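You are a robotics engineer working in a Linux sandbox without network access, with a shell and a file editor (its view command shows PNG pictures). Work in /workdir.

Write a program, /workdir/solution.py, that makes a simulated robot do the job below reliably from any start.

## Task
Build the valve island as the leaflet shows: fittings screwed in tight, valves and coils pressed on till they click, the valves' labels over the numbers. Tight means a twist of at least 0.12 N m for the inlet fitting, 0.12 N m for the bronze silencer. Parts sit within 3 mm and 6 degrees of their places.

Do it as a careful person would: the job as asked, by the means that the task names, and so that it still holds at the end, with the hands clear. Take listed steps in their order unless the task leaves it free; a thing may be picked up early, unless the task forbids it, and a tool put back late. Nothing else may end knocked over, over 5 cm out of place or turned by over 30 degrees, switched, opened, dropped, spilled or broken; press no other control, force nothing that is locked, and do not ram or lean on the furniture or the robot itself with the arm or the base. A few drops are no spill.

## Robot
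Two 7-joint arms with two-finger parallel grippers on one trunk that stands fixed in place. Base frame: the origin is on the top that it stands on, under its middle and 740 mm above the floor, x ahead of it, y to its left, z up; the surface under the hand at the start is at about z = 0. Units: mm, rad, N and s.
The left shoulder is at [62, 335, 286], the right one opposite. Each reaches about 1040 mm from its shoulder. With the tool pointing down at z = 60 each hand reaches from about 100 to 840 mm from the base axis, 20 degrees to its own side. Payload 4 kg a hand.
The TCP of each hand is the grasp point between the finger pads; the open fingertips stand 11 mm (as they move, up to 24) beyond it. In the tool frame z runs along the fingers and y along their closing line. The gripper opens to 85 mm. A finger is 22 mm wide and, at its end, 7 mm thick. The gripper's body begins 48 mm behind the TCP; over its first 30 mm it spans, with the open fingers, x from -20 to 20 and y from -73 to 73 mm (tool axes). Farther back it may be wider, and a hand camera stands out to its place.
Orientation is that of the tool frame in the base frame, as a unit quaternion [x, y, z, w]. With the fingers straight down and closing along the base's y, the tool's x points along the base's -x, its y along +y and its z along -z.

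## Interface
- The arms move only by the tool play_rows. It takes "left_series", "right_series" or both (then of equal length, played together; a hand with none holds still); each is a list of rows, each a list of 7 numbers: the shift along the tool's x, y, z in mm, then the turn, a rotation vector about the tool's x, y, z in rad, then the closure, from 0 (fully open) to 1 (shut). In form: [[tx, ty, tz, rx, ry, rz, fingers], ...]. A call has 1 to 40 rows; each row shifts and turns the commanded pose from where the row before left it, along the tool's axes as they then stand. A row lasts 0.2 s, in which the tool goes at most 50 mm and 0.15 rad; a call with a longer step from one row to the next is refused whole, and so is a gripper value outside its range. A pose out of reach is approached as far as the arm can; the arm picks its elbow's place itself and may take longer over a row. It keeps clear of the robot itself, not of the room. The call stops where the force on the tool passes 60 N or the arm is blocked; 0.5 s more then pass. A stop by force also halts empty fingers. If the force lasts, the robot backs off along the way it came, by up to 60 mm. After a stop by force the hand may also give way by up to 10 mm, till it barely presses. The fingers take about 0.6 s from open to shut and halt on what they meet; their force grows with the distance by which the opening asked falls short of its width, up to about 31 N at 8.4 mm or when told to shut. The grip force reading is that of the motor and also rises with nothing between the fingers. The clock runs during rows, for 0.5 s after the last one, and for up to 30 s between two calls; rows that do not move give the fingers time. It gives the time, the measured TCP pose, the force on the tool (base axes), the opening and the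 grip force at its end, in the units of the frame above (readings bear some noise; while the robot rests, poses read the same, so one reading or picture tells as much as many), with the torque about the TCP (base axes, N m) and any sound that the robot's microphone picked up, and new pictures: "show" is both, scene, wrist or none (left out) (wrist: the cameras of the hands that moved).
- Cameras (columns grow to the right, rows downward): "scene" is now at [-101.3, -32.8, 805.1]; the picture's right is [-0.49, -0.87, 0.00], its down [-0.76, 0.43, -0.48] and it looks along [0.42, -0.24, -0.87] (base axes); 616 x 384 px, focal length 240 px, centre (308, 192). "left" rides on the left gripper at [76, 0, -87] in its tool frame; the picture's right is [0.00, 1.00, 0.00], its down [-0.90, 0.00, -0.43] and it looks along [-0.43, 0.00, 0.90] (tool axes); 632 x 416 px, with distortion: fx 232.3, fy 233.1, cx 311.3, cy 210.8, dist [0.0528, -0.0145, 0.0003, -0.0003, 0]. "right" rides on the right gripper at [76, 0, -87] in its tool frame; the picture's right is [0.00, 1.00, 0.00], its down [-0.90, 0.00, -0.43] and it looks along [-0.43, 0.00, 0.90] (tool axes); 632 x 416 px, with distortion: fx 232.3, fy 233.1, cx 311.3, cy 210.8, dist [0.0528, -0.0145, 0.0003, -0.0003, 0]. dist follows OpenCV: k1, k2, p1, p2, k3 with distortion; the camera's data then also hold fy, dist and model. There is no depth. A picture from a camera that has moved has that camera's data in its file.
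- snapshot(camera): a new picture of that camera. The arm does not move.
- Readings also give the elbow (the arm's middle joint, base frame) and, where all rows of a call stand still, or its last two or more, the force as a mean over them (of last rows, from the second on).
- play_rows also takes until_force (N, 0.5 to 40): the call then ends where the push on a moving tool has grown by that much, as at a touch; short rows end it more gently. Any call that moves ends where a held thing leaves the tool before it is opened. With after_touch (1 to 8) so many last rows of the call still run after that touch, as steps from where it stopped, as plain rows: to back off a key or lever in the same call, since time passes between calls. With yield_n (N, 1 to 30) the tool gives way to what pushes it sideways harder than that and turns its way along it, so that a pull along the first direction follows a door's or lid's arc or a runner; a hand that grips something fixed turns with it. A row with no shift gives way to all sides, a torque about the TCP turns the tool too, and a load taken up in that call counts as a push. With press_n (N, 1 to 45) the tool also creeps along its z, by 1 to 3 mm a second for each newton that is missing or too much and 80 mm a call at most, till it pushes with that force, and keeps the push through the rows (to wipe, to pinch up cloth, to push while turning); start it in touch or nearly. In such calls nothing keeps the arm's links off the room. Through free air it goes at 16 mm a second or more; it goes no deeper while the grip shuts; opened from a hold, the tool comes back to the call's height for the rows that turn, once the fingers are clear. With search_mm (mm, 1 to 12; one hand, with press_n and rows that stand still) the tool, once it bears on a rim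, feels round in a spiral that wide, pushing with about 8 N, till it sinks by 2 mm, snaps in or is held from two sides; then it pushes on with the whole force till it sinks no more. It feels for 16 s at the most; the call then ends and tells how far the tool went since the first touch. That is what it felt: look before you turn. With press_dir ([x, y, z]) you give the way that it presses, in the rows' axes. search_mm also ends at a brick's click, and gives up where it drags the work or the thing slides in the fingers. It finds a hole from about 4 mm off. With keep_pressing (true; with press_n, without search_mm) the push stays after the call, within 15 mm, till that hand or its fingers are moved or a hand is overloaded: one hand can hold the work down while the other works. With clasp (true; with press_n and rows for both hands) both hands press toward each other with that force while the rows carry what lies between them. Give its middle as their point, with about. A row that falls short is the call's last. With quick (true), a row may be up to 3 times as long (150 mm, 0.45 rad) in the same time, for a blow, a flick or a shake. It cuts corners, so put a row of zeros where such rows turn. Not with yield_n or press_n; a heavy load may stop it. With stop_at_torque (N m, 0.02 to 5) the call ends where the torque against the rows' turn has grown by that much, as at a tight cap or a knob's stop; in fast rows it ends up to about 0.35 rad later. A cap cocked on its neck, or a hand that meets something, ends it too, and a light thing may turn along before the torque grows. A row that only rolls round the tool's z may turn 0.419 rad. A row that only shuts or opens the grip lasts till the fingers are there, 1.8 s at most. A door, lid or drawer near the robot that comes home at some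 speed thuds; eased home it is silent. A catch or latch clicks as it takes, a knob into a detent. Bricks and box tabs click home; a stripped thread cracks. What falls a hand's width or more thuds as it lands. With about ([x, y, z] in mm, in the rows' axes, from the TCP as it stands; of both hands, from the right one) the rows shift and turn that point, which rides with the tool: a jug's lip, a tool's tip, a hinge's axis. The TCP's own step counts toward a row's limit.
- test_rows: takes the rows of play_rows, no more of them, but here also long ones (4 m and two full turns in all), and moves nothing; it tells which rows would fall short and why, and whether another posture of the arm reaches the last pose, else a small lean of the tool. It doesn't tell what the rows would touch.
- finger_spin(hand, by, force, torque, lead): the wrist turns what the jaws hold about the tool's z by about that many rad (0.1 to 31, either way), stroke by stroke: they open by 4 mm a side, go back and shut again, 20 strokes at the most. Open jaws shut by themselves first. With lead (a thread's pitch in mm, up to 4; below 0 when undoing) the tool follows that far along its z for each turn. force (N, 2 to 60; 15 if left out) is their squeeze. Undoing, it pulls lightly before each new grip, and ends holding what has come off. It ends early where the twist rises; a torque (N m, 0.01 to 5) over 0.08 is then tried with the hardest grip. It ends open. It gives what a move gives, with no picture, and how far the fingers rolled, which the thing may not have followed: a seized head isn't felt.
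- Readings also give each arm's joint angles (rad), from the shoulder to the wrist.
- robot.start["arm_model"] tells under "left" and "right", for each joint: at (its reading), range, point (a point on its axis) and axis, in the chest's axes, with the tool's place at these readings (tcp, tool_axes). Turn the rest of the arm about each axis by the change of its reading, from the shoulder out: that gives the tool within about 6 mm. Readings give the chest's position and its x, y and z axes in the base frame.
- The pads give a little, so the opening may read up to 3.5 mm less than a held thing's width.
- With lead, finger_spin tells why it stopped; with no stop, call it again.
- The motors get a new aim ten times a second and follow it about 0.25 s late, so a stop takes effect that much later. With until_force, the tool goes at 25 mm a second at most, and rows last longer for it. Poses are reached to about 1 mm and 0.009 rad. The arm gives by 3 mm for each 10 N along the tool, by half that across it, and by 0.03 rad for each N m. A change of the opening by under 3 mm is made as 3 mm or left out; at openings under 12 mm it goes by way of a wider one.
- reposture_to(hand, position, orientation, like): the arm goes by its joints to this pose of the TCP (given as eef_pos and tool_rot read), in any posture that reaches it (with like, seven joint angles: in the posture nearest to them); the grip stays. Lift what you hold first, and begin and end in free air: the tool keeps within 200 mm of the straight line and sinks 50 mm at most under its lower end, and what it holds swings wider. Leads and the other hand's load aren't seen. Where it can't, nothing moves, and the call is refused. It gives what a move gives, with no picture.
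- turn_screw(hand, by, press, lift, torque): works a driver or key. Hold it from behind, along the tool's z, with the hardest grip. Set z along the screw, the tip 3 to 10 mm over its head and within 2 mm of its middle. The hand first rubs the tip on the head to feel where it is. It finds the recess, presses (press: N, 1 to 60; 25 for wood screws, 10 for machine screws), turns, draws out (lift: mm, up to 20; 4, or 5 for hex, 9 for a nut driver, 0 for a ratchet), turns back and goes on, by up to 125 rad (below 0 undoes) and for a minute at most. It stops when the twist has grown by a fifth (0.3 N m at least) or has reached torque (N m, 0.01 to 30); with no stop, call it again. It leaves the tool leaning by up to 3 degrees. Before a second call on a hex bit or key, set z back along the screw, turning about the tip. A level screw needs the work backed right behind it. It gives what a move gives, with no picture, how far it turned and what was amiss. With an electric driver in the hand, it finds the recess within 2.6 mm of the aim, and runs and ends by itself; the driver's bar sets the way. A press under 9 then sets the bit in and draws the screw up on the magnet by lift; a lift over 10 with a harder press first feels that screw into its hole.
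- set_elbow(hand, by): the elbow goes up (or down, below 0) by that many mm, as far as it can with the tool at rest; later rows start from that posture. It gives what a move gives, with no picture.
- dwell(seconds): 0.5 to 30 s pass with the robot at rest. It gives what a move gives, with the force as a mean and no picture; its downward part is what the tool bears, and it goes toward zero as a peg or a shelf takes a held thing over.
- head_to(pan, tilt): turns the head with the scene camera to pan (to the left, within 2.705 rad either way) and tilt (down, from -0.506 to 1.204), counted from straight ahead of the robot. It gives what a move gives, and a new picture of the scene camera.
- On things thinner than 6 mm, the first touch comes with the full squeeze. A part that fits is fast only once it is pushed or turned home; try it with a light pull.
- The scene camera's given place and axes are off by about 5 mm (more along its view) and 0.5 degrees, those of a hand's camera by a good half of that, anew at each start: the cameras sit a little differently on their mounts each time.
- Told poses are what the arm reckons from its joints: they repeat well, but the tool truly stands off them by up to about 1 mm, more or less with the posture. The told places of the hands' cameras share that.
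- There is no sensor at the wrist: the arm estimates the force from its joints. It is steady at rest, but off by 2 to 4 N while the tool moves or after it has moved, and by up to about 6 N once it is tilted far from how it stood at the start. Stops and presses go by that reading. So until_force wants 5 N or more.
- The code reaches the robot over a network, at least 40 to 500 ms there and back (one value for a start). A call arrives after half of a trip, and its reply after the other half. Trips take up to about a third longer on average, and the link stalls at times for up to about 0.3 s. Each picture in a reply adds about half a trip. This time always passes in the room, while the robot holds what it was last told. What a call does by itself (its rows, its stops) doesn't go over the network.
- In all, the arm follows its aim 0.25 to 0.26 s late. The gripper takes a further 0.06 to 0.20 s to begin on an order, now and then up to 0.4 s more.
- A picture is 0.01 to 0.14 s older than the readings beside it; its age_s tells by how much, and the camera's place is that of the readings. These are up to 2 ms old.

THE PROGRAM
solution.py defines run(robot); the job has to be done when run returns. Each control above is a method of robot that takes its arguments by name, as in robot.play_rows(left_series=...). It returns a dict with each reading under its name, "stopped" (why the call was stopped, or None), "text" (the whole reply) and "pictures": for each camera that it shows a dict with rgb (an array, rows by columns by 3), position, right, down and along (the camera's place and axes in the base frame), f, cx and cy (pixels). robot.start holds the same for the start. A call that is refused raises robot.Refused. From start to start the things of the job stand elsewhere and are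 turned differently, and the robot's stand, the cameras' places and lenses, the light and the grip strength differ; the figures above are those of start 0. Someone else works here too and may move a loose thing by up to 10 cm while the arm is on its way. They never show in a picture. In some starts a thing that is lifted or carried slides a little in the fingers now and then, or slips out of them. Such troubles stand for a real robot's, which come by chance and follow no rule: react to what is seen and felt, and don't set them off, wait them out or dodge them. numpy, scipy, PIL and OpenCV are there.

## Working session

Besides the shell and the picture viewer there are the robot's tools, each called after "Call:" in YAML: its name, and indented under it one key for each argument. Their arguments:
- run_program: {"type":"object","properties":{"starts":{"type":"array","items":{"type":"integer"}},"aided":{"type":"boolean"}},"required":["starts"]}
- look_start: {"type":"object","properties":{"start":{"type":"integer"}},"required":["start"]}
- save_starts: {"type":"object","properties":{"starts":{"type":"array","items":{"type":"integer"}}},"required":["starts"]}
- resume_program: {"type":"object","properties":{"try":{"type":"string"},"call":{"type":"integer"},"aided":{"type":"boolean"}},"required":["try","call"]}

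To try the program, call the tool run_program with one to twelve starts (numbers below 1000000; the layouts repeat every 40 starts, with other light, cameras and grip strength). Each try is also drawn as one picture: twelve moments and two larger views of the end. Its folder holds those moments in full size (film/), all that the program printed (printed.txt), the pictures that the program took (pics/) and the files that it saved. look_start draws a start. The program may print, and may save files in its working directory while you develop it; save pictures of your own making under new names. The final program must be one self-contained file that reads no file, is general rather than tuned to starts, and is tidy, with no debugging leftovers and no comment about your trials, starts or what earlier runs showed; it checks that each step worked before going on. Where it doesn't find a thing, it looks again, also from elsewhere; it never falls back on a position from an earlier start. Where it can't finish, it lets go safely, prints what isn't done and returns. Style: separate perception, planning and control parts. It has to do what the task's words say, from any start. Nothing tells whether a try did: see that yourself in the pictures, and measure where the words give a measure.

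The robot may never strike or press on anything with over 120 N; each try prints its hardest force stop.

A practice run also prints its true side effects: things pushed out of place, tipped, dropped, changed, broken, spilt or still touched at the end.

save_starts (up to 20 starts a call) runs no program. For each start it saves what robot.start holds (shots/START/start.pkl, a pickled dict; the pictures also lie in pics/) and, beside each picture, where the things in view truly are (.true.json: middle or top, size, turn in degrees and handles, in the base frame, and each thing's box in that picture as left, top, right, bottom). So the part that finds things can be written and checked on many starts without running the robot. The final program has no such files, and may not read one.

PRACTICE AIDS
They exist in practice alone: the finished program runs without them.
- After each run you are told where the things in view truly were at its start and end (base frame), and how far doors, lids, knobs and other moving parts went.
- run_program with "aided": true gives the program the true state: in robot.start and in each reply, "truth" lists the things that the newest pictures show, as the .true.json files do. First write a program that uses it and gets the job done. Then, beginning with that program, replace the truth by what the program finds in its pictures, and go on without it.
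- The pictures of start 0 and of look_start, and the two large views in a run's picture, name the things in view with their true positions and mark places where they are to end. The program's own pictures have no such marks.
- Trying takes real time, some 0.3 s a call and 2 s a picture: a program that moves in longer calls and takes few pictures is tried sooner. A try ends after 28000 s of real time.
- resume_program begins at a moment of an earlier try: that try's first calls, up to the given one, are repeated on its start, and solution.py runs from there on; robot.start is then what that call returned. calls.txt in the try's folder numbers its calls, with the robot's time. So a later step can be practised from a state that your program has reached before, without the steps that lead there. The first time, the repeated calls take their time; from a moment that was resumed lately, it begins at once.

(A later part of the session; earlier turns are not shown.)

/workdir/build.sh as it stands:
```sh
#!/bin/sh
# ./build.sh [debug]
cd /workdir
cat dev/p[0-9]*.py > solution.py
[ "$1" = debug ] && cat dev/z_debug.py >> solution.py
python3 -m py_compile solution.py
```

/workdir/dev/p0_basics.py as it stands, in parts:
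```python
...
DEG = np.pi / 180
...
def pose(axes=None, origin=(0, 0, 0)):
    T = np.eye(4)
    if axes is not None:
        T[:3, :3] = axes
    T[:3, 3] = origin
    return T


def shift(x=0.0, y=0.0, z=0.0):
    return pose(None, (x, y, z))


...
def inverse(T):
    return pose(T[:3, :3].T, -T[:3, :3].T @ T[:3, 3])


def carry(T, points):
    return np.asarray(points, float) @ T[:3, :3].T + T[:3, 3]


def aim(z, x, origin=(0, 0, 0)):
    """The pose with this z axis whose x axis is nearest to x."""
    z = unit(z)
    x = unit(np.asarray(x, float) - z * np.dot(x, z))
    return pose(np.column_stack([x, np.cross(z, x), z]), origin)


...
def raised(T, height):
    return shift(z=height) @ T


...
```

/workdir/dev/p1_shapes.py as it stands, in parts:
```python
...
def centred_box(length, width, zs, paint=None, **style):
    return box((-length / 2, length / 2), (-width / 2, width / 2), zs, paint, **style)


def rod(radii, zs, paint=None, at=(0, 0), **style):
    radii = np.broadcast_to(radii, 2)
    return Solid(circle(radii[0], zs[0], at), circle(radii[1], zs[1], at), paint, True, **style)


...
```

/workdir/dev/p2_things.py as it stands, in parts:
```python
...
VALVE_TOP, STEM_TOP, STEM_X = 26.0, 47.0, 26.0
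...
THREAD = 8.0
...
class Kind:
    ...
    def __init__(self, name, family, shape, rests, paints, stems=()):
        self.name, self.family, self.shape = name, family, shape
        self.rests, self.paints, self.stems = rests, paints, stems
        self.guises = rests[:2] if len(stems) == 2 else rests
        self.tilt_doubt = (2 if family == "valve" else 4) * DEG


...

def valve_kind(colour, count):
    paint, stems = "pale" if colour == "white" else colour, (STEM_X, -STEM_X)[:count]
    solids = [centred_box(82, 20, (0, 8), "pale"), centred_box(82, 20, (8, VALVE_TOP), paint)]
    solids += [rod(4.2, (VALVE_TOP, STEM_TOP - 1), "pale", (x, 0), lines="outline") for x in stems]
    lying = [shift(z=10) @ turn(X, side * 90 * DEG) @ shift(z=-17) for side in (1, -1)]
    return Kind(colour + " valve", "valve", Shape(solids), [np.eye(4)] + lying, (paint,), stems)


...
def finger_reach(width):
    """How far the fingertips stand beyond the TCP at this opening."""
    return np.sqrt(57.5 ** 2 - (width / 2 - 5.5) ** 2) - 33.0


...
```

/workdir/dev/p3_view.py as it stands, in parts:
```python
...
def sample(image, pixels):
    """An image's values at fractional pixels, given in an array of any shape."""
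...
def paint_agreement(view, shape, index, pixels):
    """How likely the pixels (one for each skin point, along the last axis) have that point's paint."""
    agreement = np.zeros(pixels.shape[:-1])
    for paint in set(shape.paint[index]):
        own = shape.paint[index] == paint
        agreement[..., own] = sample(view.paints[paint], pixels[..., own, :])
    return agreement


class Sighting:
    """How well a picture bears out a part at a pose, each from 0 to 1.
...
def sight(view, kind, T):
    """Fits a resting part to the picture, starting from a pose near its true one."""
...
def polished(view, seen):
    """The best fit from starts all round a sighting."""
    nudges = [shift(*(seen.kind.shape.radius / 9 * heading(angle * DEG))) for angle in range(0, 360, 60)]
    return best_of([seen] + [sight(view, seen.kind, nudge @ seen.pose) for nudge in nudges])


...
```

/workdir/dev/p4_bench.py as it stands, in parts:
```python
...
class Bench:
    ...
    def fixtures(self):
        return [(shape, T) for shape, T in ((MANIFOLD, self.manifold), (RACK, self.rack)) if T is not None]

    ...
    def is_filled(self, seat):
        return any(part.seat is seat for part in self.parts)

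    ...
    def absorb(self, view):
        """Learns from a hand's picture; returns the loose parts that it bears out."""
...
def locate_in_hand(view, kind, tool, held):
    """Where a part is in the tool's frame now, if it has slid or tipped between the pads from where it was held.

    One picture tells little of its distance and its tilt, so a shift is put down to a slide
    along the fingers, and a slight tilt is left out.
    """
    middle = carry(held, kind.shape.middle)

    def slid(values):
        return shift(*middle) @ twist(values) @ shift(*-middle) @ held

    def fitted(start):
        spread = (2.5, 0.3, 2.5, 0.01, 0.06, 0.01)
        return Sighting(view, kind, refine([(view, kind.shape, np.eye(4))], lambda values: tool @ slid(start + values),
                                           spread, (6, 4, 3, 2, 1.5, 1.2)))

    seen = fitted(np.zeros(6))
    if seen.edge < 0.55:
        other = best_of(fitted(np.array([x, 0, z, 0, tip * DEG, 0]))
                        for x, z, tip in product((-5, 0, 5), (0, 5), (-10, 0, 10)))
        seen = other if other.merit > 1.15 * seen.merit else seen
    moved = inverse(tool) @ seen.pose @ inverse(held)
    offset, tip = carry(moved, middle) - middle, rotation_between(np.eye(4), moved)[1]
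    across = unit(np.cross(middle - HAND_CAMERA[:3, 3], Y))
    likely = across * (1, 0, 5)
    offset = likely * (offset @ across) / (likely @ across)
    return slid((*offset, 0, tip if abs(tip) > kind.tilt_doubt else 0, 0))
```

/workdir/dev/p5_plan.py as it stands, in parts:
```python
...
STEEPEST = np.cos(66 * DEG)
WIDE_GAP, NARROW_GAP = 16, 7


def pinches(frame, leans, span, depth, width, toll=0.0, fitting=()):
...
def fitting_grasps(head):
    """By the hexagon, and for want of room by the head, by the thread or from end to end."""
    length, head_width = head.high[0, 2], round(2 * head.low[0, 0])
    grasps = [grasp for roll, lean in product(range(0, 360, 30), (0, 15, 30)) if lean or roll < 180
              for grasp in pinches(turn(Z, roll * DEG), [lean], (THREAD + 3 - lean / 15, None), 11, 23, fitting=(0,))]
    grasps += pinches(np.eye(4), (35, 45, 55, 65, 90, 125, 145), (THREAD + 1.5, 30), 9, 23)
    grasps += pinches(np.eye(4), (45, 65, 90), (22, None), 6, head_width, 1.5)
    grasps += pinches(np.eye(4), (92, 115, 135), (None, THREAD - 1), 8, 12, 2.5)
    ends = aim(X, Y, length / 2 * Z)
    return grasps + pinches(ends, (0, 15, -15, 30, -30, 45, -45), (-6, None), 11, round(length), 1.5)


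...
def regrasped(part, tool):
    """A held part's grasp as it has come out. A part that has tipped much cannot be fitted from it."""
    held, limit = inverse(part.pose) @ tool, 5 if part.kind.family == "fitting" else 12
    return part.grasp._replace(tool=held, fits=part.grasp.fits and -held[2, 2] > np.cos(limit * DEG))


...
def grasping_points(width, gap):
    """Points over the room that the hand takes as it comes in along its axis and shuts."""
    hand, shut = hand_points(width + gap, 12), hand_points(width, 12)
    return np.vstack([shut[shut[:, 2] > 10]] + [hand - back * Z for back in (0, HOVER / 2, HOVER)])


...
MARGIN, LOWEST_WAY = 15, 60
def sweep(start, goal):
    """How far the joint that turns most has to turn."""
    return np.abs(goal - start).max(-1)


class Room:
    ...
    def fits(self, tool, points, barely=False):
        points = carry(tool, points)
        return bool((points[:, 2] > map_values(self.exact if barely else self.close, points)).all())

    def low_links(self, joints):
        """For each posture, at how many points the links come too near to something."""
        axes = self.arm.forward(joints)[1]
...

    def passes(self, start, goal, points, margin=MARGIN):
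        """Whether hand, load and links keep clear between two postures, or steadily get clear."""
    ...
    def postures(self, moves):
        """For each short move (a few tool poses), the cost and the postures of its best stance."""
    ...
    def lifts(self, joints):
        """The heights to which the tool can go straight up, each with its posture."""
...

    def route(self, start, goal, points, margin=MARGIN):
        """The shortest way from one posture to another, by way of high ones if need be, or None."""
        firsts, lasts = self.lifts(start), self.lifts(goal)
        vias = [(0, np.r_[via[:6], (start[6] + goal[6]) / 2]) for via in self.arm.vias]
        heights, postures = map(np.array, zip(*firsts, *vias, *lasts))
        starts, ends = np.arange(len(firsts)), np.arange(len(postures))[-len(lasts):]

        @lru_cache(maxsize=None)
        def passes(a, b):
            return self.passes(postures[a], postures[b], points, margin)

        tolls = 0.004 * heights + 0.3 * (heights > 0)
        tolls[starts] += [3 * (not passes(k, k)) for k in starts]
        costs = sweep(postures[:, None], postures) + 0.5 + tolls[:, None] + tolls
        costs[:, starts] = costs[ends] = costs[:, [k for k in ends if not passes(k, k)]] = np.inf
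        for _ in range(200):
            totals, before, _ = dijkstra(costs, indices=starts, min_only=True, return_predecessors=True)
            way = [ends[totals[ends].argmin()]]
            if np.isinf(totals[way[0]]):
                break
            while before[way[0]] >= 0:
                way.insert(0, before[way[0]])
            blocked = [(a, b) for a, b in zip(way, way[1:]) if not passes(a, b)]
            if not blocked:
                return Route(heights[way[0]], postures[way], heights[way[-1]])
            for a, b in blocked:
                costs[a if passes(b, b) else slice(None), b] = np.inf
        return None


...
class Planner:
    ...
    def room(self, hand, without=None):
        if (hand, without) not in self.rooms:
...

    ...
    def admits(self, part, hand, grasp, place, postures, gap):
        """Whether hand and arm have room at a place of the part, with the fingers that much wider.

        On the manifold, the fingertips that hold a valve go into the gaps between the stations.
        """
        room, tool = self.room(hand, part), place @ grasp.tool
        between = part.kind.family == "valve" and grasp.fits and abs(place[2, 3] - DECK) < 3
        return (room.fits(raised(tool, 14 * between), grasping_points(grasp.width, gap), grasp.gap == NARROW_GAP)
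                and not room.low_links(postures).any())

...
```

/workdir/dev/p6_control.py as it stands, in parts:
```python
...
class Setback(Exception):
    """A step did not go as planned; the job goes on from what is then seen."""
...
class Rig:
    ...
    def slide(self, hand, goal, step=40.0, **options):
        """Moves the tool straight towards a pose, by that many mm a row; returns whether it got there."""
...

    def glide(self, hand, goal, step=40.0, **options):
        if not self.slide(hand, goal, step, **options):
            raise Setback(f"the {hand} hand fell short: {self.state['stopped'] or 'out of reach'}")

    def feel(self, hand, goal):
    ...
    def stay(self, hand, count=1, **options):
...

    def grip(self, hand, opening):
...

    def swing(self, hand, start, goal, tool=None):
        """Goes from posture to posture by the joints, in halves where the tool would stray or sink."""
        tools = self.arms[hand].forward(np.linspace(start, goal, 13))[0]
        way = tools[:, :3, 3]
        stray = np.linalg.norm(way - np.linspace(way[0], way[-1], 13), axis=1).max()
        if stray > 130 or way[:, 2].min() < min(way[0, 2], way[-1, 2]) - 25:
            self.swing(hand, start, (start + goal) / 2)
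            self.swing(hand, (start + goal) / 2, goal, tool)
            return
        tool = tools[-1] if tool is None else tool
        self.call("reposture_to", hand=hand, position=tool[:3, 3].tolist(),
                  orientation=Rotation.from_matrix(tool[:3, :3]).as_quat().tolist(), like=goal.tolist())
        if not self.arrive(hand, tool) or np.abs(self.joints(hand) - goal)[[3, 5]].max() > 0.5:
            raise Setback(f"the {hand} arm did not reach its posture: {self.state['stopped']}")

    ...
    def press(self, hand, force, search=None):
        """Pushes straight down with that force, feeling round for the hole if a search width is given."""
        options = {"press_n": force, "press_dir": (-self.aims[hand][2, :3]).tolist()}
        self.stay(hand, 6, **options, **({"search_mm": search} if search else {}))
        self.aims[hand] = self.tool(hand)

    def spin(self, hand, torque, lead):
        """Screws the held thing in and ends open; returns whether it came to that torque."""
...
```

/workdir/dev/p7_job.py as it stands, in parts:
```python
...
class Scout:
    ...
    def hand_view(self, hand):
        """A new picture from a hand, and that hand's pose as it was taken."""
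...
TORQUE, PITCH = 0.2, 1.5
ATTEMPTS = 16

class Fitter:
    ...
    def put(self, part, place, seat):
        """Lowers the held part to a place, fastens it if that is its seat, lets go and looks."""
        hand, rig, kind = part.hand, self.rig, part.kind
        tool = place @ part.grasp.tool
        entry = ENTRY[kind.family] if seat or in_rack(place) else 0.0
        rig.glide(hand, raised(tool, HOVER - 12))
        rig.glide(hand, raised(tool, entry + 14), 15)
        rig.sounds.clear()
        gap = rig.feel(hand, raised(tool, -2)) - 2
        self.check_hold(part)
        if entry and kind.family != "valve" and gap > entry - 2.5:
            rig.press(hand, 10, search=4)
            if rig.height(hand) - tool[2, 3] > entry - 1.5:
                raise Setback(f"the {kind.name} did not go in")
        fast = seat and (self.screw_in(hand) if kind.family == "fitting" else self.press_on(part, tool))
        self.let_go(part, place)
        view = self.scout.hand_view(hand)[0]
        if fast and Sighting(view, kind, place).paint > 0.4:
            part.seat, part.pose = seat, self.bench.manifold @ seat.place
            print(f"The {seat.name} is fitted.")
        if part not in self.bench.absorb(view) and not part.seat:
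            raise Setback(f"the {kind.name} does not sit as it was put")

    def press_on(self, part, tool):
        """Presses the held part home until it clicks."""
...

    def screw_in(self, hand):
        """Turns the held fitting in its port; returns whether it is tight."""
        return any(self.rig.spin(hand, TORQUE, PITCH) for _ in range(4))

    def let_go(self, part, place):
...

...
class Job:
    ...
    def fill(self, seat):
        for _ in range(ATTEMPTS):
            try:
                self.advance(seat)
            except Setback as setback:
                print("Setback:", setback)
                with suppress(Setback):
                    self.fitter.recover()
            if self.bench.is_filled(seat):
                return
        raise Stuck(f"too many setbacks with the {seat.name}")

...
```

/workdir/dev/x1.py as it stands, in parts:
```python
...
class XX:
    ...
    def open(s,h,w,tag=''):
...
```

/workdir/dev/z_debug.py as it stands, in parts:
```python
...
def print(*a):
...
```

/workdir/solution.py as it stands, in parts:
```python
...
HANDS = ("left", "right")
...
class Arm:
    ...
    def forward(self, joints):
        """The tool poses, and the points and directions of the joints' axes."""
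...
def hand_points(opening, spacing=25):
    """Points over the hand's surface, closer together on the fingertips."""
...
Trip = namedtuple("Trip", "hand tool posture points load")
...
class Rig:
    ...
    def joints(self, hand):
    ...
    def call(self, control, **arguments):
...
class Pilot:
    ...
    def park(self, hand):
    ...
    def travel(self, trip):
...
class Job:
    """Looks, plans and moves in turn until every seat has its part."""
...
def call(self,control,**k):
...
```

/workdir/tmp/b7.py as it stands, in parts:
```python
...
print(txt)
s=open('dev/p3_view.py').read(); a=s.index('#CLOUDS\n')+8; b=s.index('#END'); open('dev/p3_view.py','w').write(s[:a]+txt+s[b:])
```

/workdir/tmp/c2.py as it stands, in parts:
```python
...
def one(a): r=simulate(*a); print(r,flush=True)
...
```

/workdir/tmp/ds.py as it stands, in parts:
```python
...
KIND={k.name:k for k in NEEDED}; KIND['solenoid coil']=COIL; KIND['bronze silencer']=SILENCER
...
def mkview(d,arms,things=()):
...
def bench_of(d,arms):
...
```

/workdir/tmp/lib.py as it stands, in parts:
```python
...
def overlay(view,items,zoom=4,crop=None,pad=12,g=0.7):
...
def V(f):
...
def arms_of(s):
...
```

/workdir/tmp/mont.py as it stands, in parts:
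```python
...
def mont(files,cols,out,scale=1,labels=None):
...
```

```bash
cd /workdir && export OMP_NUM_THREADS=1 && cat > tmp/d1.py <<'E'
import sys; sys.path.insert(0,'/workdir/tmp')
from ds import *
run='runs/019_start1006'; arms=arms_of(1006); k=KIND['red valve']; ims=[]
T=shift(484,454.5,0)
for n in (55,60,64,68,77):
    d=V(run+'/v%04d.pkl'%n); b=bench_of(d,arms); v=mkview(d,arms,b.fixtures())
    s=Sighting(v,k,T); s2=sight(v,k,T); s3=polished(v,s2)
    print(n,v.eye,[(x.pose[:3,3].round(1).tolist(),round(x.share,2),round(x.paint,2),round(x.edge,2),round(x.free,2)) for x in (s,s2,s3)])
    ims.append(overlay(v,[(k.shape,s3.pose)],zoom=400,pad=25))
mont(ims,3,'tmp/o.png',1.0)
E
python3 tmp/d1.py
```

```text
55 [460.91 637.94 110.81] [([484.0, 454.5, 0.0], np.float64(1.0), np.float64(0.72), 0.46, np.float32(0.89)), ([485.1, 453.7, 0.0], np.float64(1.0), np.float64(0.74), 0.53, np.float32(0.92)), ([486.2, 452.6, 0.0], np.float64(1.0), np.float64(0.76), 0.52, np.float32(0.92))]
60 [627.07 451.08 161.27] [([484.0, 454.5, 0.0], np.float64(1.0), np.float64(0.59), 0.42, np.float32(0.75)), ([485.1, 453.7, 0.0], np.float64(1.0), np.float64(0.6), 0.69, np.float32(0.9)), ([485.1, 453.7, 0.0], np.float64(1.0), np.float64(0.6), 0.69, np.float32(0.9))]
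64 [594.97 452.4  172.16] [([484.0, 454.5, 0.0], np.float64(1.0), np.float64(0.65), 0.38, np.float32(0.68)), ([484.5, 453.7, 0.0], np.float64(1.0), np.float64(0.66), 0.62, np.float32(0.8)), ([484.5, 453.7, 0.0], np.float64(1.0), np.float64(0.66), 0.62, np.float32(0.8))]
68 [600.6  450.57 171.96] [([484.0, 454.5, 0.0], np.float64(1.0), np.float64(0.64), 0.46, np.float32(0.7)), ([484.3, 453.9, 0.0], np.float64(1.0), np.float64(0.65), 0.62, np.float32(0.8)), ([484.3, 453.9, 0.0], np.float64(1.0), np.float64(0.65), 0.62, np.float32(0.8))]
77 [598.81 452.08 171.63] [([484.0, 454.5, 0.0], np.float64(1.0), np.float64(0.65), 0.41, np.float32(0.69)), ([484.8, 453.9, 0.0], np.float64(1.0), np.float64(0.65), 0.62, np.float32(0.79)), ([484.8, 453.9, 0.0], np.float64(1.0), np.float64(0.65), 0.62, np.float32(0.79))]
```

View /workdir/tmp/o.png

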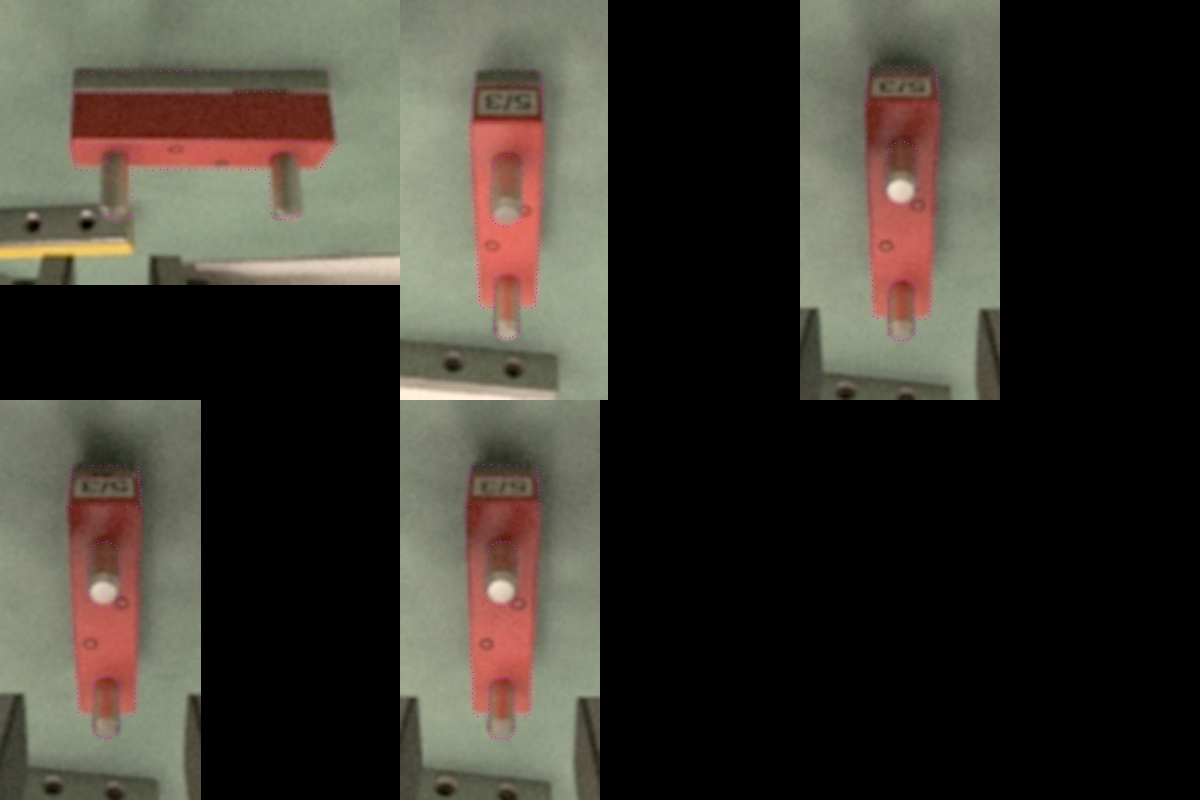

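```bash
cd /workdir && sed -n '/SURVEY/,$p' runs/019_start2008/log.txt | cut -c1-250 | grep -v 'repo ' ; grep -h SURVEY runs/019*/log.txt; grep -c 'held thing' runs/019*/log.txt; grep -c TAKE runs/019*/log.txt
```

```text
SURVEY missing [] rack True t 99.4
TAKE silencer [382.7 -63.8  13.9] z[-0.95, -0.28, -0.12] x-62 left tool [352.4 -72.9  27.8] z[0.51, 0.15, -0.85] x-163 w 23 16 -> upright [ 430.2 -219.     4. ] label inf cpu 21
  32 104 play l [ 189.6 -331.2  210. ] w 38.9 F [0.1, 4.2, -0.6]
  34 114 play l [319.  -82.8  82.9] w 38.9 F [-1.3, 1.4, 0.5]
  35 view l [ 208.5 -116.1  119.1] cpu 21
  36 118 play l [328.9 -79.   68.3] w 38.9 F [0.6, 1.5, 1.0]
  37 121 play l [353.4 -71.6  27. ] w 38.9 F [-0.7, 2.5, 0.9] {'until_force': 7}
  38 123 play l [353.6 -72.1  27.2] w 23.2 F [-0.4, 2.6, 1.2]
  39 124 play l [353.6 -72.1  93.1] w 23.2 F [0.3, 1.4, 0.9]
  REFUSED left reposture_to was refused: it found no way there; nothing moved [353.6, -72.1, 93.1] [1.27, 0.71, -0.0, 1.78, 0.81, 0.82, 0.98] [413.0, -219.0, 138.0] [1.44, 1.0, -0.0, 1.46, 1.38, 1.15, -2.39]
  40 127 play l [353.3 -72.1 132.5] w 23.2 F [0.1, 0.9, 0.0]
  REFUSED left reposture_to was refused: it found no way there; nothing moved [353.3, -72.1, 132.5] [1.25, 0.64, -0.04, 1.75, 0.77, 0.9, 1.06] [413.0, -219.0, 138.0] [1.44, 1.0, -0.0, 1.46, 1.38, 1.15, -2.39]
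  41 129 play l [353.4 -71.8 172.9] w 23.2 F [0.9, -0.3, -1.0]
  44 144 play l [ 413.4 -218.6   97.9] w 23.2 F [1.3, 1.8, -0.3]
  45 view l [ 363.6 -218.   208.1] cpu 24
    in hand [-0.1  0.  -0.4] [0. 0. 0.] paint 0.84 edge 0.36 share 0.78
    place off [-0.5  0.6  0. ]
PUT silencer [ 429.7 -218.5    4. ] z[0.0, 0.0, 1.0] x180 tool [ 413.1 -218.4   33.4] z[0.91, -0.0, -0.42] x-0 None
  46 147 play l [ 412.8 -218.1   86. ] w 23.2 F [-0.9, 0.7, 0.6]
  47 149 play l [ 413.  -218.7   55.1] w 23.2 F [-0.6, -0.5, 2.3]
  48 151 play l [ 413.3 -218.2   33.4] w 23.2 F [-1.4, 0.5, 4.3] {'until_force': 7}
  49 152 play l [ 413.5 -218.6   33.1] w 29.5 F [-1.3, -0.2, 4.2]
  50 154 play l [ 353.6 -218.2   58.8] w 29.5 F [-1.5, -0.1, 0.7]
  51 view l [ 303.5 -217.4  168.9] cpu 25
TAKE silencer [ 429.1 -218.5    4. ] z[0.0, 0.0, 1.0] x-150 left tool [ 429.1 -218.5   39.2] z[0.0, 0.0, -1.0] x30 w 23 16 -> seat [289.6 -73.2  22. ] label inf cpu 28
  53 159 play l [ 354.  -218.2   58.7] w 39.6 F [-1.5, 0.0, 0.5]
  54 160 play l [ 353.5 -218.    98.5] w 39.6 F [-2.2, 2.4, 0.1]
  57 view l [ 497.2 -179.2  196.1] cpu 28
    found [('coil', 'u', [372.0, -181.0], 0.72)] doubted [('coil', [375.0, -182.0])]
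  58 172 play l [ 428.6 -218.6   87.5] w 39.6 F [-1.4, 1.8, -1.6]
  59 175 play l [ 428.7 -218.2   38.4] w 39.6 F [0.8, 0.0, 1.3] {'until_force': 7}
  60 177 play l [ 428.9 -218.5   38.9] w 22.8 F [0.9, -1.0, 1.6]
  61 178 play l [ 429.  -217.9  103.8] w 22.8 F [-0.1, 1.9, -2.6]
  63 view l [328.5  -4.7 213.5] cpu 29
    in hand [-0.2  0.  -0.3] [-0.  4. -0.] paint 0.85 edge 0.37 share 0.76
    place off [-0.7  0.2  0. ]
PUT silencer [288.9 -73.   22. ] z[0.0, 0.0, 1.0] x30 tool [289.3 -72.2  56.5] z[-0.03, -0.06, -1.0] x60 silencer 1
  64 185 play l [289.5 -71.9 109. ] w 22.8 F [0.2, 1.7, 2.5]
  65 187 play l [289.3 -71.5  77.9] w 22.8 F [0.9, 1.0, 0.9]
  66 189 play l [289.6 -72.9  62.8] w 22.8 F [-1.1, 1.5, -1.2] {'until_force': 7} stopped in row 6 (left hand): the force on the tool changed by as much as was asked; the commanded pose now lies on the row's line
  67 190 play l [289.6 -72.9  61.3] w 22.8 F [-0.2, -0.1, 0.5] {'until_force': 7} stopped in row 3 (left hand): the force on the tool changed by as much as was asked; the commanded pose now lies on the row's line
  68 192 play l [289.4 -72.8  61.3] w 22.8 F [0.0, -1.5, -0.5] {'until_force': 7} stopped in row 2 (left hand): the force on the tool changed by as much as was asked; the commanded pose now lies on the row's line
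  69 257 fing l [290.7 -72.6  58.9] w 34.4 F [0.4, 0.5, 1.1] {'torque': 0.2} {'fingers rolled': 17.977, 'strokes': 6} 2.534
  70 307 fing l [290.1 -72.7  57.8] w 34.4 F [-1.2, 0.8, 1.5] {'torque': 0.2} the twist at the wrist rose to the torque asked for {'fingers rolled': 6.859, 'strokes': 5} 0.757
  71 308 play l [292.1 -68.6 122.9] w 34.4 F [-1.9, 1.3, 0.1]
  72 view l [ 249.5 -127.4  219.6] cpu 31
>> The silencer 1 is fitted.
>> The valve island is built.
END cpu 32
SURVEY missing [] rack True t 65.5
SURVEY missing [] rack True t 44.9
SURVEY missing [] rack True t 107.2
SURVEY missing [] rack True t 99.4
SURVEY missing [] rack True t 63.5
SURVEY missing [] rack True t 65.1
SURVEY missing [] rack True t 62.0
SURVEY missing [] rack True t 94.4
runs/019_start1002/log.txt:6
runs/019_start1003/log.txt:0
runs/019_start1006/log.txt:0
runs/019_start2008/log.txt:0
runs/019_start2009/log.txt:0
runs/019_start4010/log.txt:0
runs/019_start4011/log.txt:0
runs/019_start4016/log.txt:0
runs/019_start1002/log.txt:13
runs/019_start1003/log.txt:13
runs/019_start1006/log.txt:14
runs/019_start2008/log.txt:2
runs/019_start2009/log.txt:2
runs/019_start4010/log.txt:0
runs/019_start4011/log.txt:0
runs/019_start4016/log.txt:0
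```

View /workdir/runs/019_start2008/film.png

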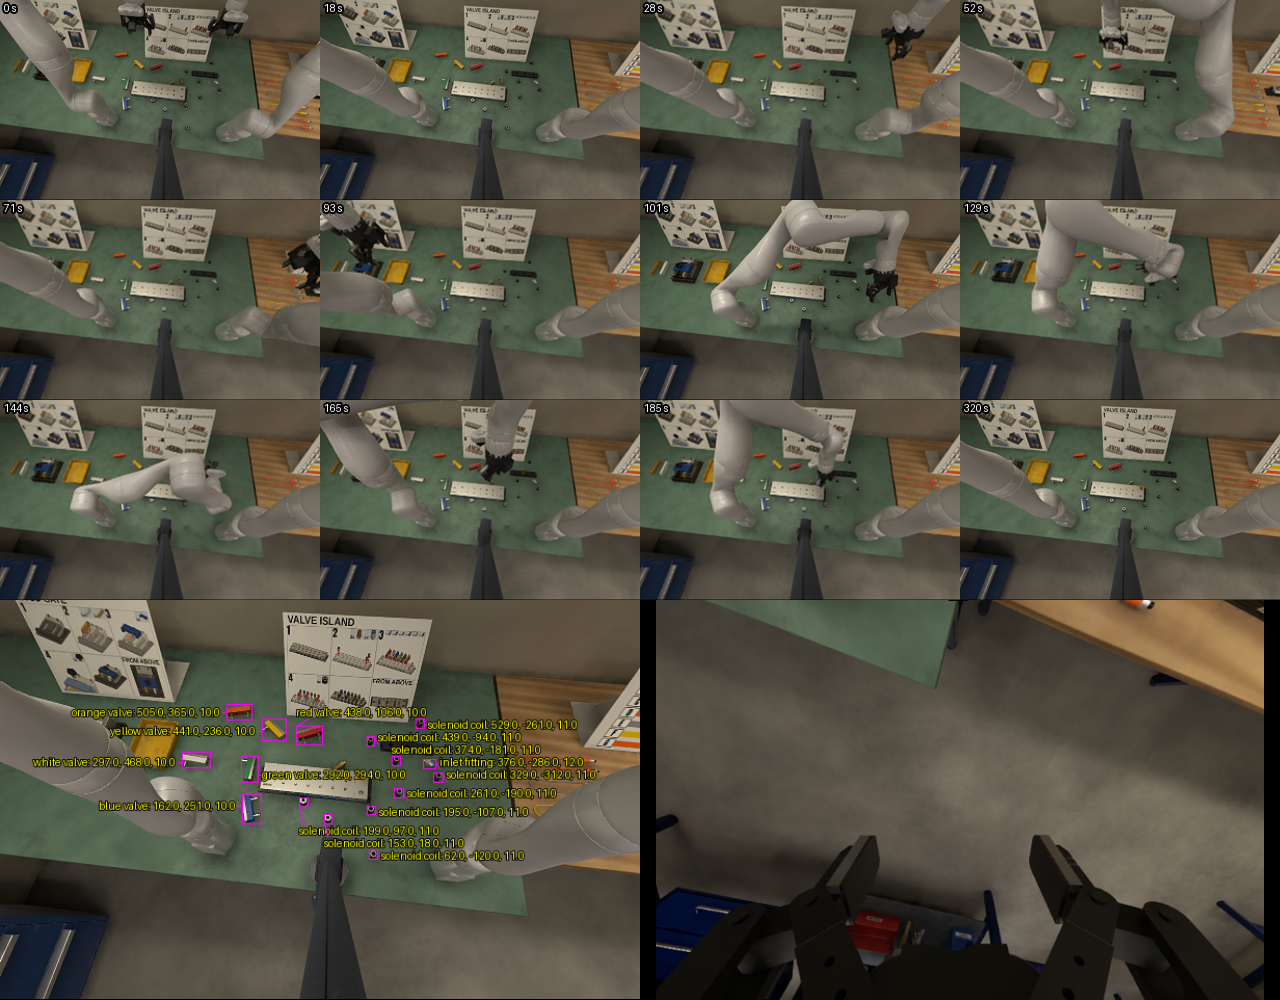

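```bash
cd /workdir && grep -h REFUSED runs/019*/log.txt | cut -c1-250 | sed 's/reposture_to was refused: it found no way there; nothing moved//' | uniq -f 12 | head -20; cat > tmp/z_exp.py <<'E'
def run(robot):
    job=Job(robot); rig=job.rig
    def go(h,q,note):
        q=np.array(q,float); T=rig.arms[h].forward(q)[0][0]
        try: rig.call("reposture_to", hand=h, position=T[:3,3].tolist(), orientation=Rotation.from_matrix(T[:3,:3]).as_quat().tolist(), like=q.tolist()); _print(note,'ok',rig.joints(h).round(2).tolist(),T[:3,3],rig.state['time'])
        except Refusal as e: _print(note,'REF',T[:3,3])
    for h in HANDS: job.pilot.park(h)
    _print(rig.arms['left'].limits.round(2).tolist())
    job.pilot.busy='left'
    A=np.array([1.25,0.5,0,1.7,0.77,0.9,1.06]); B=np.array([1.44,0.8,0,1.46,1.38,1.15,-2.39])
    job.pilot.travel(Trip('left',rig.arms['left'].forward(A)[0][0],A,hand_points(85),None))
    go('left',B,'A->B'); go('left',A,'back')
    for q7 in (-2.39,-2.0,-1.5):
        go('left',np.r_[A[:6],q7],'q7 %.1f'%q7); go('left',A,'back')
    go('left',np.r_[B[:6],A[6]],'no q7'); go('left',B,'then q7'); go('left',np.r_[B[:6],0.7],'q7 3.09');go('left',B,'then q7')
E
./build.sh debug; cat tmp/z_exp.py >> solution.py
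```

```text
  REFUSED right  [139.6, 246.3, 249.1] [1.32, 0.35, -0.1, 2.16, 0.08, -0.33, -0.02] [84.0, 186.0, 159.0] [1.27, 0.46, -0.0, 2.02, -1.14, 0.48, -1.32]
  REFUSED left  [353.6, -72.1, 93.1] [1.27, 0.71, -0.0, 1.78, 0.81, 0.82, 0.98] [413.0, -219.0, 138.0] [1.44, 1.0, -0.0, 1.46, 1.38, 1.15, -2.39]
```

Call:
run_program:
  starts: [2008]

```text
start 2008: the program ran to its end; ended at 147 s after 22 calls; force stops 0; side effects: none; picture: runs/020_start2008/film.png
truly, at the start (base frame, mm): red valve middle [438.0, 106.0, 10.0], turned 161.0 degrees; white valve middle [297.0, 468.0, 10.0], turned 93.0 degrees; blue valve middle [162.0, 251.0, 10.0], turned -117.0 degrees; yellow valve middle [441.0, 236.0, 10.0], turned 56.0 degrees; green valve middle [292.0, 294.0, 10.0], turned 8.0 degrees; orange valve middle [505.0, 365.0, 10.0], turned 150.0 degrees; solenoid coil middle [195.0, -107.0, 11.0], turned 164.0 degrees; solenoid coil middle [261.0, -190.0, 11.0], turned 20.0 degrees; solenoid coil middle [529.0, -261.0, 11.0], turned 34.0 degrees; solenoid coil middle [199.0, 97.0, 11.0], turned 92.0 degrees; solenoid coil middle [62.0, -120.0, 11.0], turned -46.0 degrees; solenoid coil middle [329.0, -312.0, 11.0], turned 5.0 degrees; solenoid coil middle [153.0, 18.0, 11.0], turned 160.0 degrees; solenoid coil middle [374.0, -181.0, 11.0], turned 31.0 degrees; solenoid coil middle [439.0, -94.0, 11.0], turned -139.0 degrees; inlet fitting middle [376.0, -286.0, 12.0], turned 151.0 degrees
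truly, at the end (base frame, mm): red valve middle [438.0, 106.0, 10.0], turned 161.0 degrees; white valve middle [297.0, 468.0, 10.0], turned 93.0 degrees; blue valve middle [162.0, 251.0, 10.0], turned -117.0 degrees; yellow valve middle [441.0, 236.0, 10.0], turned 56.0 degrees; green valve middle [292.0, 294.0, 10.0], turned 8.0 degrees; orange valve middle [505.0, 365.0, 10.0], turned 150.0 degrees; solenoid coil middle [195.0, -107.0, 11.0], turned 164.0 degrees; solenoid coil middle [261.0, -190.0, 11.0], turned 20.0 degrees; solenoid coil middle [529.0, -261.0, 11.0], turned 34.0 degrees; solenoid coil middle [199.0, 97.0, 11.0], turned 92.0 degrees; solenoid coil middle [62.0, -120.0, 11.0], turned -46.0 degrees; solenoid coil middle [153.0, 18.0, 11.0], turned 160.0 degrees; solenoid coil middle [374.0, -181.0, 11.0], turned 31.0 degrees; solenoid coil middle [439.0, -94.0, 11.0], turned -139.0 degrees; inlet fitting middle [376.0, -286.0, 12.0], turned 151.0 degrees; bronze silencer middle [361.0, -70.0, 11.0], turned -163.0 degrees
[[-3.05, 3.05], [-2.2, 2.2], [-3.05, 3.05], [0.03, 2.53], [-3.05, 3.05], [-2.04, 2.04], [-3.05, 3.05]]
A->B ok [1.45, 0.8, 0.01, 1.46, 1.37, 1.14, -2.39] [ 413.4 -236.3  257.1] 42.5
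back ok [1.24, 0.5, -0.01, 1.7, 0.78, 0.9, 1.05] [379.5 -99.9 216. ] 53.6
q7 -2.4 ok [1.26, 0.5, 0.02, 1.7, 0.76, 0.89, -2.38] [379.6 -99.9 216. ] 64.6
back ok [1.25, 0.5, -0.0, 1.7, 0.77, 0.9, 1.05] [379.5 -99.9 216. ] 75.6
q7 -2.0 ok [1.26, 0.5, 0.02, 1.7, 0.76, 0.9, -1.98] [379.6 -99.9 216. ] 85.5
back ok [1.24, 0.5, -0.01, 1.7, 0.78, 0.9, 1.05] [379.5 -99.9 216. ] 95.4
q7 -1.5 ok [1.26, 0.5, 0.02, 1.7, 0.76, 0.89, -1.5] [ 379.6 -100.   216. ] 103.9
back ok [1.25, 0.5, -0.0, 1.7, 0.77, 0.9, 1.05] [379.5 -99.9 216. ] 112.4
no q7 ok [1.44, 0.8, -0.0, 1.46, 1.38, 1.16, 1.06] [ 413.4 -236.3  257.1] 115.3
then q7 ok [1.45, 0.8, 0.02, 1.46, 1.37, 1.13, -2.38] [ 413.4 -236.3  257.1] 126.3
q7 3.09 ok [1.43, 0.8, -0.01, 1.46, 1.39, 1.16, 0.7] [ 413.4 -236.3  257.1] 136.3
then q7 ok [1.45, 0.8, 0.02, 1.46, 1.37, 1.14, -2.39] [ 413.4 -236.3  257.1] 146.3
```

```bash
cd /workdir && python3 - <<'E'
def sub(p,a,b,n=1):
    s=open(p).read(); assert s.count(a)>=1,(p,a); open(p,'w').write(s.replace(a,b))
p='dev/p2_things.py'
sub(p,'''        self.tilt_doubt = (2 if family == "valve" else 4) * DEG
''','')
sub(p,'''    solids += [rod(4.2, (VALVE_TOP, STEM_TOP - 1), "pale", (x, 0), lines="outline") for x in stems]
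''','''    solids += [centred_box(83, 17, (10, 24), lines="none")]
    solids += [rod(4.2, (VALVE_TOP, STEM_TOP - 1), "pale " + colour, (x, 0), lines="outline") for x in stems]
''')
sub(p,'''def valve_kind(colour, count):
''','''def valve_kind(colour, count):
    """Either end may have the label, so they have no paint; the stems mirror the body."""
''')
sub(p,'"pale " + colour','f"pale {paint}"')
p='dev/p3_view.py'
sub(p,'''    """How likely the pixels (one for each skin point, along the last axis) have that point's paint."""
    agreement = np.zeros(pixels.shape[:-1])
    for paint in set(shape.paint[index]):
        own = shape.paint[index] == paint
        agreement[..., own] = sample(view.paints[paint], pixels[..., own, :])
''','''    """How likely the pixels (one for each skin point, along the last axis) have one of that point's paints."""
    agreement = np.zeros(pixels.shape[:-1])
    for paints in set(shape.paint[index]):
        own = shape.paint[index] == paints
        agreement[..., own] = sum(sample(view.paints[paint], pixels[..., own, :]) for paint in set(paints.split()))
''')
p='dev/p4_bench.py'
sub(p,"abs(tip) > kind.tilt_doubt","abs(tip) > 5 * DEG")
p='dev/p5_plan.py'
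sub(p,'''limit = inverse(part.pose) @ tool, 5 if part.kind.family == "fitting" else 12''','''limit = inverse(part.pose) @ tool, 15 if part.kind.family == "fitting" else 40''')
sub(p,'''        heights, postures = map(np.array, zip(*firsts, *vias, *lasts))
''','''        heights, postures = map(np.array, zip(*firsts, *vias, *lasts))
        tolls = 0.004 * self.arm.forward(postures)[0][:, 2, 3] + 0.3 * (heights > 0)
''')
sub(p,'''        tolls = 0.004 * heights + 0.3 * (heights > 0)
        tolls[starts]''','''        tolls[starts]''')
sub(p,'''    def route(self, start, goal, points, margin=MARGIN):
        """The shortest way''','''    def is_open(self, joints, points):
        """Whether a posture can be come to from above."""
        return any(self.passes(high, high, points) for _, high in self.lifts(joints))

    def route(self, start, goal, points, margin=MARGIN):
        """The shortest and lowest way''')
sub(p,'''        return (room.fits(raised(tool, 14 * between), grasping_points(grasp.width, gap), grasp.gap == NARROW_GAP)
                and not room.low_links(postures).any())''','''        return (room.fits(raised(tool, 14 * between), grasping_points(grasp.width, gap), grasp.gap == NARROW_GAP)
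                and not room.low_links(postures).any() and room.is_open(postures[1], hand_points(grasp.width + gap)))''')
p='dev/p6_control.py'
sub(p,'''    def glide(self, hand, goal, step=40.0, **options):
        if not self.slide(hand, goal, step, **options):
            raise Setback(f"the {hand} hand fell short: {self.state['stopped'] or 'out of reach'}")
''','''    def glide(self, hand, goal, step=40.0):
        """Moves the tool straight to a pose, with a second go if it fell short and nothing stopped it."""
        if not (self.slide(hand, goal, step) or not self.state["stopped"] and self.slide(hand, goal, step)):
            raise Setback(f"the {hand} hand fell short: {self.state['stopped'] or 'out of reach'}")
''')
sub(p,'''        """Goes from posture to posture by the joints, in halves where the tool would stray or sink."""
''','''        """Goes from posture to posture by the joints, in halves where the robot won't go in one."""
''')
sub(p,'''        if stray > 130 or way[:, 2].min() < min(way[0, 2], way[-1, 2]) - 25:
            self.swing(hand, start, (start + goal) / 2)
            self.swing(hand, (start + goal) / 2, goal, tool)
            return
        tool = tools[-1] if tool is None else tool
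        self.call(''','''        if stray < 130 and way[:, 2].min() > min(way[0, 2], way[-1, 2]) - 25:
            try:
                return self.reposture(hand, goal, tools[-1] if tool is None else tool)
            except Refusal:
                if sweep(start, goal) < 1:
                    raise
        self.swing(hand, start, (start + goal) / 2)
        self.swing(hand, (start + goal) / 2, goal, tool)

    def reposture(self, hand, goal, tool):
        self.call(''')
sub(p,'''        """Pushes straight down with that force, feeling round for the hole if a search width is given."""
        options = {"press_n": force, "press_dir": (-self.aims[hand][2, :3]).tolist()}
        self.stay(hand, 6, **options, **({"search_mm": search} if search else {}))
''','''        """Pushes straight down and eases off, feeling round for the hole if a search width is given."""
        down = (-self.aims[hand][2, :3]).tolist()
        if search:
            self.stay(hand, 6, press_n=force, press_dir=down, search_mm=search)
        else:
            self.stay(hand, 6, press_n=force, press_dir=down)
            self.stay(hand, 5, press_n=3, press_dir=down)
''')
p='dev/p7_job.py'
sub(p,'ATTEMPTS = 16','ATTEMPTS = 24')
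sub(p,'''        fast = seat and (self.screw_in(hand) if kind.family == "fitting" else self.press_on(part, tool))
        self.let_go(part, place)
        view = self.scout.hand_view(hand)[0]
        if fast and Sighting(view, kind, place).paint > 0.4:
            part.seat, part.pose = seat, self.bench.manifold @ seat.place
            print(f"The {seat.name} is fitted.")
        if part not in self.bench.absorb(view) and not part.seat:
            raise Setback(f"the {kind.name} does not sit as it was put")
''','''        if seat and (self.screw_in(part, place) if kind.family == "fitting" else self.press_on(part, tool)):
            part.seat, place = seat, self.bench.manifold @ seat.place
        self.let_go(part, place)
        view = self.scout.hand_view(hand)[0]
        if part.seat and Sighting(view, kind, place).paint < 0.3:
            part.seat = None
        if part not in self.bench.absorb(view) and not part.seat:
            raise Setback(f"the {kind.name} does not sit as it was put")
''')
sub(p,'''    def screw_in(self, hand):
        """Turns the held fitting in its port; returns whether it is tight."""
        return any(self.rig.spin(hand, TORQUE, PITCH) for _ in range(4))
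''','''    def screw_in(self, part, place):
        """Centres the hand on the fitting that it has put in its port and turns it; returns whether it is tight."""
        hand, rig, tool = part.hand, self.rig, self.rig.tool(part.hand)
        foot, axis = carry(tool, inverse(part.grasp.tool)[:3, 3]), place[:3, 2]
        rig.grip(hand, part.grasp.width + NARROW_GAP)
        rig.glide(hand, aim(-axis, tool[:3, 0], foot + axis * (HEXAGON_GRIP + finger_reach(part.grasp.width))), 4)
        return any(rig.spin(hand, TORQUE, PITCH) for _ in range(4))
''')
sub(p,'''            if self.bench.is_filled(seat):
                return
''','''            if self.bench.is_filled(seat):
                return print(f"The {seat.name} is fitted.")
''')
sub('dev/p5_plan.py','(THREAD + 3 - lean / 15, None)','(HEXAGON_GRIP - lean / 15, None)')
sub('dev/p5_plan.py','WIDE_GAP, NARROW_GAP = 16, 7\n','WIDE_GAP, NARROW_GAP = 16, 7\nHEXAGON_GRIP = THREAD + 3\n')
E
export OMP_NUM_THREADS=1; python3 tmp/d1.py; ./build.sh debug;  time timeout 570 python3 tmp/c2.py
```

```text
55 [460.91 637.94 110.81] [([484.0, 454.5, 0.0], np.float64(1.0), np.float64(0.77), 0.46, np.float32(0.89)), ([485.1, 453.7, 0.0], np.float64(1.0), np.float64(0.79), 0.53, np.float32(0.92)), ([486.4, 456.0, 0.0], np.float64(1.0), np.float64(0.79), 0.54, np.float32(0.92))]
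60 [627.07 451.08 161.27] [([484.0, 454.5, 0.0], np.float64(1.0), np.float64(0.81), 0.42, np.float32(0.75)), ([485.1, 453.7, 0.0], np.float64(1.0), np.float64(0.83), 0.69, np.float32(0.9)), ([485.1, 453.7, 0.0], np.float64(1.0), np.float64(0.83), 0.69, np.float32(0.9))]
64 [594.97 452.4  172.16] [([484.0, 454.5, 0.0], np.float64(1.0), np.float64(0.86), 0.38, np.float32(0.68)), ([484.5, 453.7, 0.0], np.float64(1.0), np.float64(0.88), 0.62, np.float32(0.8)), ([484.5, 453.7, 0.0], np.float64(1.0), np.float64(0.88), 0.62, np.float32(0.8))]
68 [600.6  450.57 171.96] [([484.0, 454.5, 0.0], np.float64(1.0), np.float64(0.85), 0.46, np.float32(0.7)), ([484.3, 453.9, 0.0], np.float64(1.0), np.float64(0.85), 0.62, np.float32(0.8)), ([484.3, 453.9, 0.0], np.float64(1.0), np.float64(0.85), 0.62, np.float32(0.8))]
77 [598.81 452.08 171.63] [([484.0, 454.5, 0.0], np.float64(1.0), np.float64(0.86), 0.41, np.float32(0.69)), ([484.8, 453.9, 0.0], np.float64(1.0), np.float64(0.86), 0.62, np.float32(0.79)), ([484.8, 453.9, 0.0], np.float64(1.0), np.float64(0.86), 0.62, np.float32(0.79))]
40 cpu 25 way 85 i:Rr25R s:Rr32*R s:Rl7Ru32*R r:Ru35R15 w:Ru35R15 b:LlLu35L y:Llw26Lu35L g:Lu35R15 o:Lu35R15 c:R30 c:R15 c:R15 c:R15 c:Ru45R15 c:R15 c:R15 c:R15 c:R15
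41 cpu 32 way 87 i:RlRr25R s:Lr32L s:Ll7w44Lr32L r:Lu45R w:Rl25w26Ru35R b:Ru25*R y:Ru35R g:Lu25L o:Lu25L c:L15 c:Lu*L15 c:L c:L c:L c:L c:L c:L c:L15
45 cpu 26 way 92 i:Lr25R s:Rr32w17R s:Rl28Rr32R r:Rlw26Ru25R w:Ru55R b:Lu35L y:Llw26Lu45L g:Lu35L o:Lu25L c:L15 c:L15 c:L c:L c:L15 c:L c:L15 c:R c:L15
44 cpu 64 way 97 i:STUCK[-34.0, 88.0, 12.0] s:Lr32L s:Ll17*w44Rr42R r:Ru25R15 w:Lu35*L15 b:Ru45R y:Ll45w26Ru25R15 g:Ll25w26Lu35R o:Llw26Lu35L15 c:L15 c:R c:R c:R c:R15 c:L15 c:Lu30*L15 c:L c:L15
47 cpu 51 way 95 i:Ru45L s:Rl7Rr32R s:Rl17w44Rr32R r:Rl12Ru35R15 w:Ru25R15 b:Rl12Ru35R15 y:Rlw26Ru25R15 g:Rl45w26Ru45R15 o:Rl45w26Lu35R15 c:R15 c:R15 c:R15 c:R15 c:R15 c:R c:R15 c:R15 c:R15
52 cpu 38 way 84 i:Rr45R s:Rl28Rr32R s:Rl7Ru32L r:Lu35R w:Ru25R b:Ru35R y:Rlw26Ru25R15 g:Rlw26Ru35R15 o:Ru25R15 c:R15 c:R15 c:R15 c:L c:L c:L c:L15 c:L30 c:L30
53 cpu 31 way 88 i:Rr25R s:Rr62R s:Rl45w44Rr42L r:Lu35L15 w:Lu35L b:LlRu45R15 y:Rlw26Ru25R15 g:Rlw26Ru35R o:Lu35L15 c:L c:L c:L c:L c:L c:L c:L c:L15 c:L15
54 cpu 35 way 94 i:Rl35Rr25R s:Rr32L s:Ll28Lr42L r:Ll25w26Lu25L15 w:Ll25w26Ru25R b:Ru35R y:Lu35L g:Ru25L o:Ll25w26Lu45L c:Lu*L c:R30 c:R15 c:R30 c:R15 c:R30 c:R15 c:R
55 cpu 25 way 92 i:Rr25*w19R tight s:Rr62R s:Rl17w44Rr32R r:Ru25R15 w:Rl25w26Ru35R b:Lu35L y:Lu25L15 g:Llw26Ru45R o:Lu25L15 c:L c:L15 c:L c:L c:L c:L c:L c:L c:L15
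66 cpu 23 way 93 i:Rr45R s:Rr42R s:Ll7Lr32L r:Ll25w26Lu25L15 w:Ll*w26Lu25L15 b:Lu25L15 y:Ru55R15 g:Lu35L o:Lu45L c:L15 c:R c:R15 c:R15 c:R15 c:R15 c:L c:L15 c:R
real	3m7.346s
user	5m46.407s
sys	0m4.460s
```

```bash
cd /workdir && cat > tmp/sub.py <<'E'
def sub(p,a,b):
    import glob
    p=glob.glob('/workdir/dev/%s*.py'%p)[0]
    s=open(p).read(); assert s.count(a)==1,(p,s.count(a),a); open(p,'w').write(s.replace(a,b))
E
python3 - <<'E'
import sys; sys.path.insert(0,'tmp')
from sub import sub
sub('p5','''    def is_open(self, joints, points):
        """Whether a posture can be come to from above."""
        return any(self.passes(high, high, points) for''','''    def is_open(self, joints, points, barely):
        """Whether a posture can be come to from above."""
        return any(self.passes(high, high, points, LEAST_MARGIN if barely else MARGIN) for''')
sub('p5','MARGIN, LOWEST_WAY = 15, 60','MARGIN, LEAST_MARGIN, LOWEST_WAY = 15, 3, 60')
sub('p5','''        room, tool = self.room(hand, part), place @ grasp.tool
''','''        room, tool, barely = self.room(hand, part), place @ grasp.tool, grasp.gap == NARROW_GAP
''')
sub('p5','''grasping_points(grasp.width, gap), grasp.gap == NARROW_GAP)
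                and not room.low_links(postures).any() and room.is_open(postures[1], hand_points(grasp.width + gap)))''','''grasping_points(grasp.width, gap), barely)
                and not room.low_links(postures).any()
                and room.is_open(postures[1], hand_points(grasp.width + gap), barely))''')
sub('p7','(MARGIN, 50, 100, 3)','(MARGIN, 50, 100, LEAST_MARGIN)')
E
./build.sh debug
```

```text
(no output)
```

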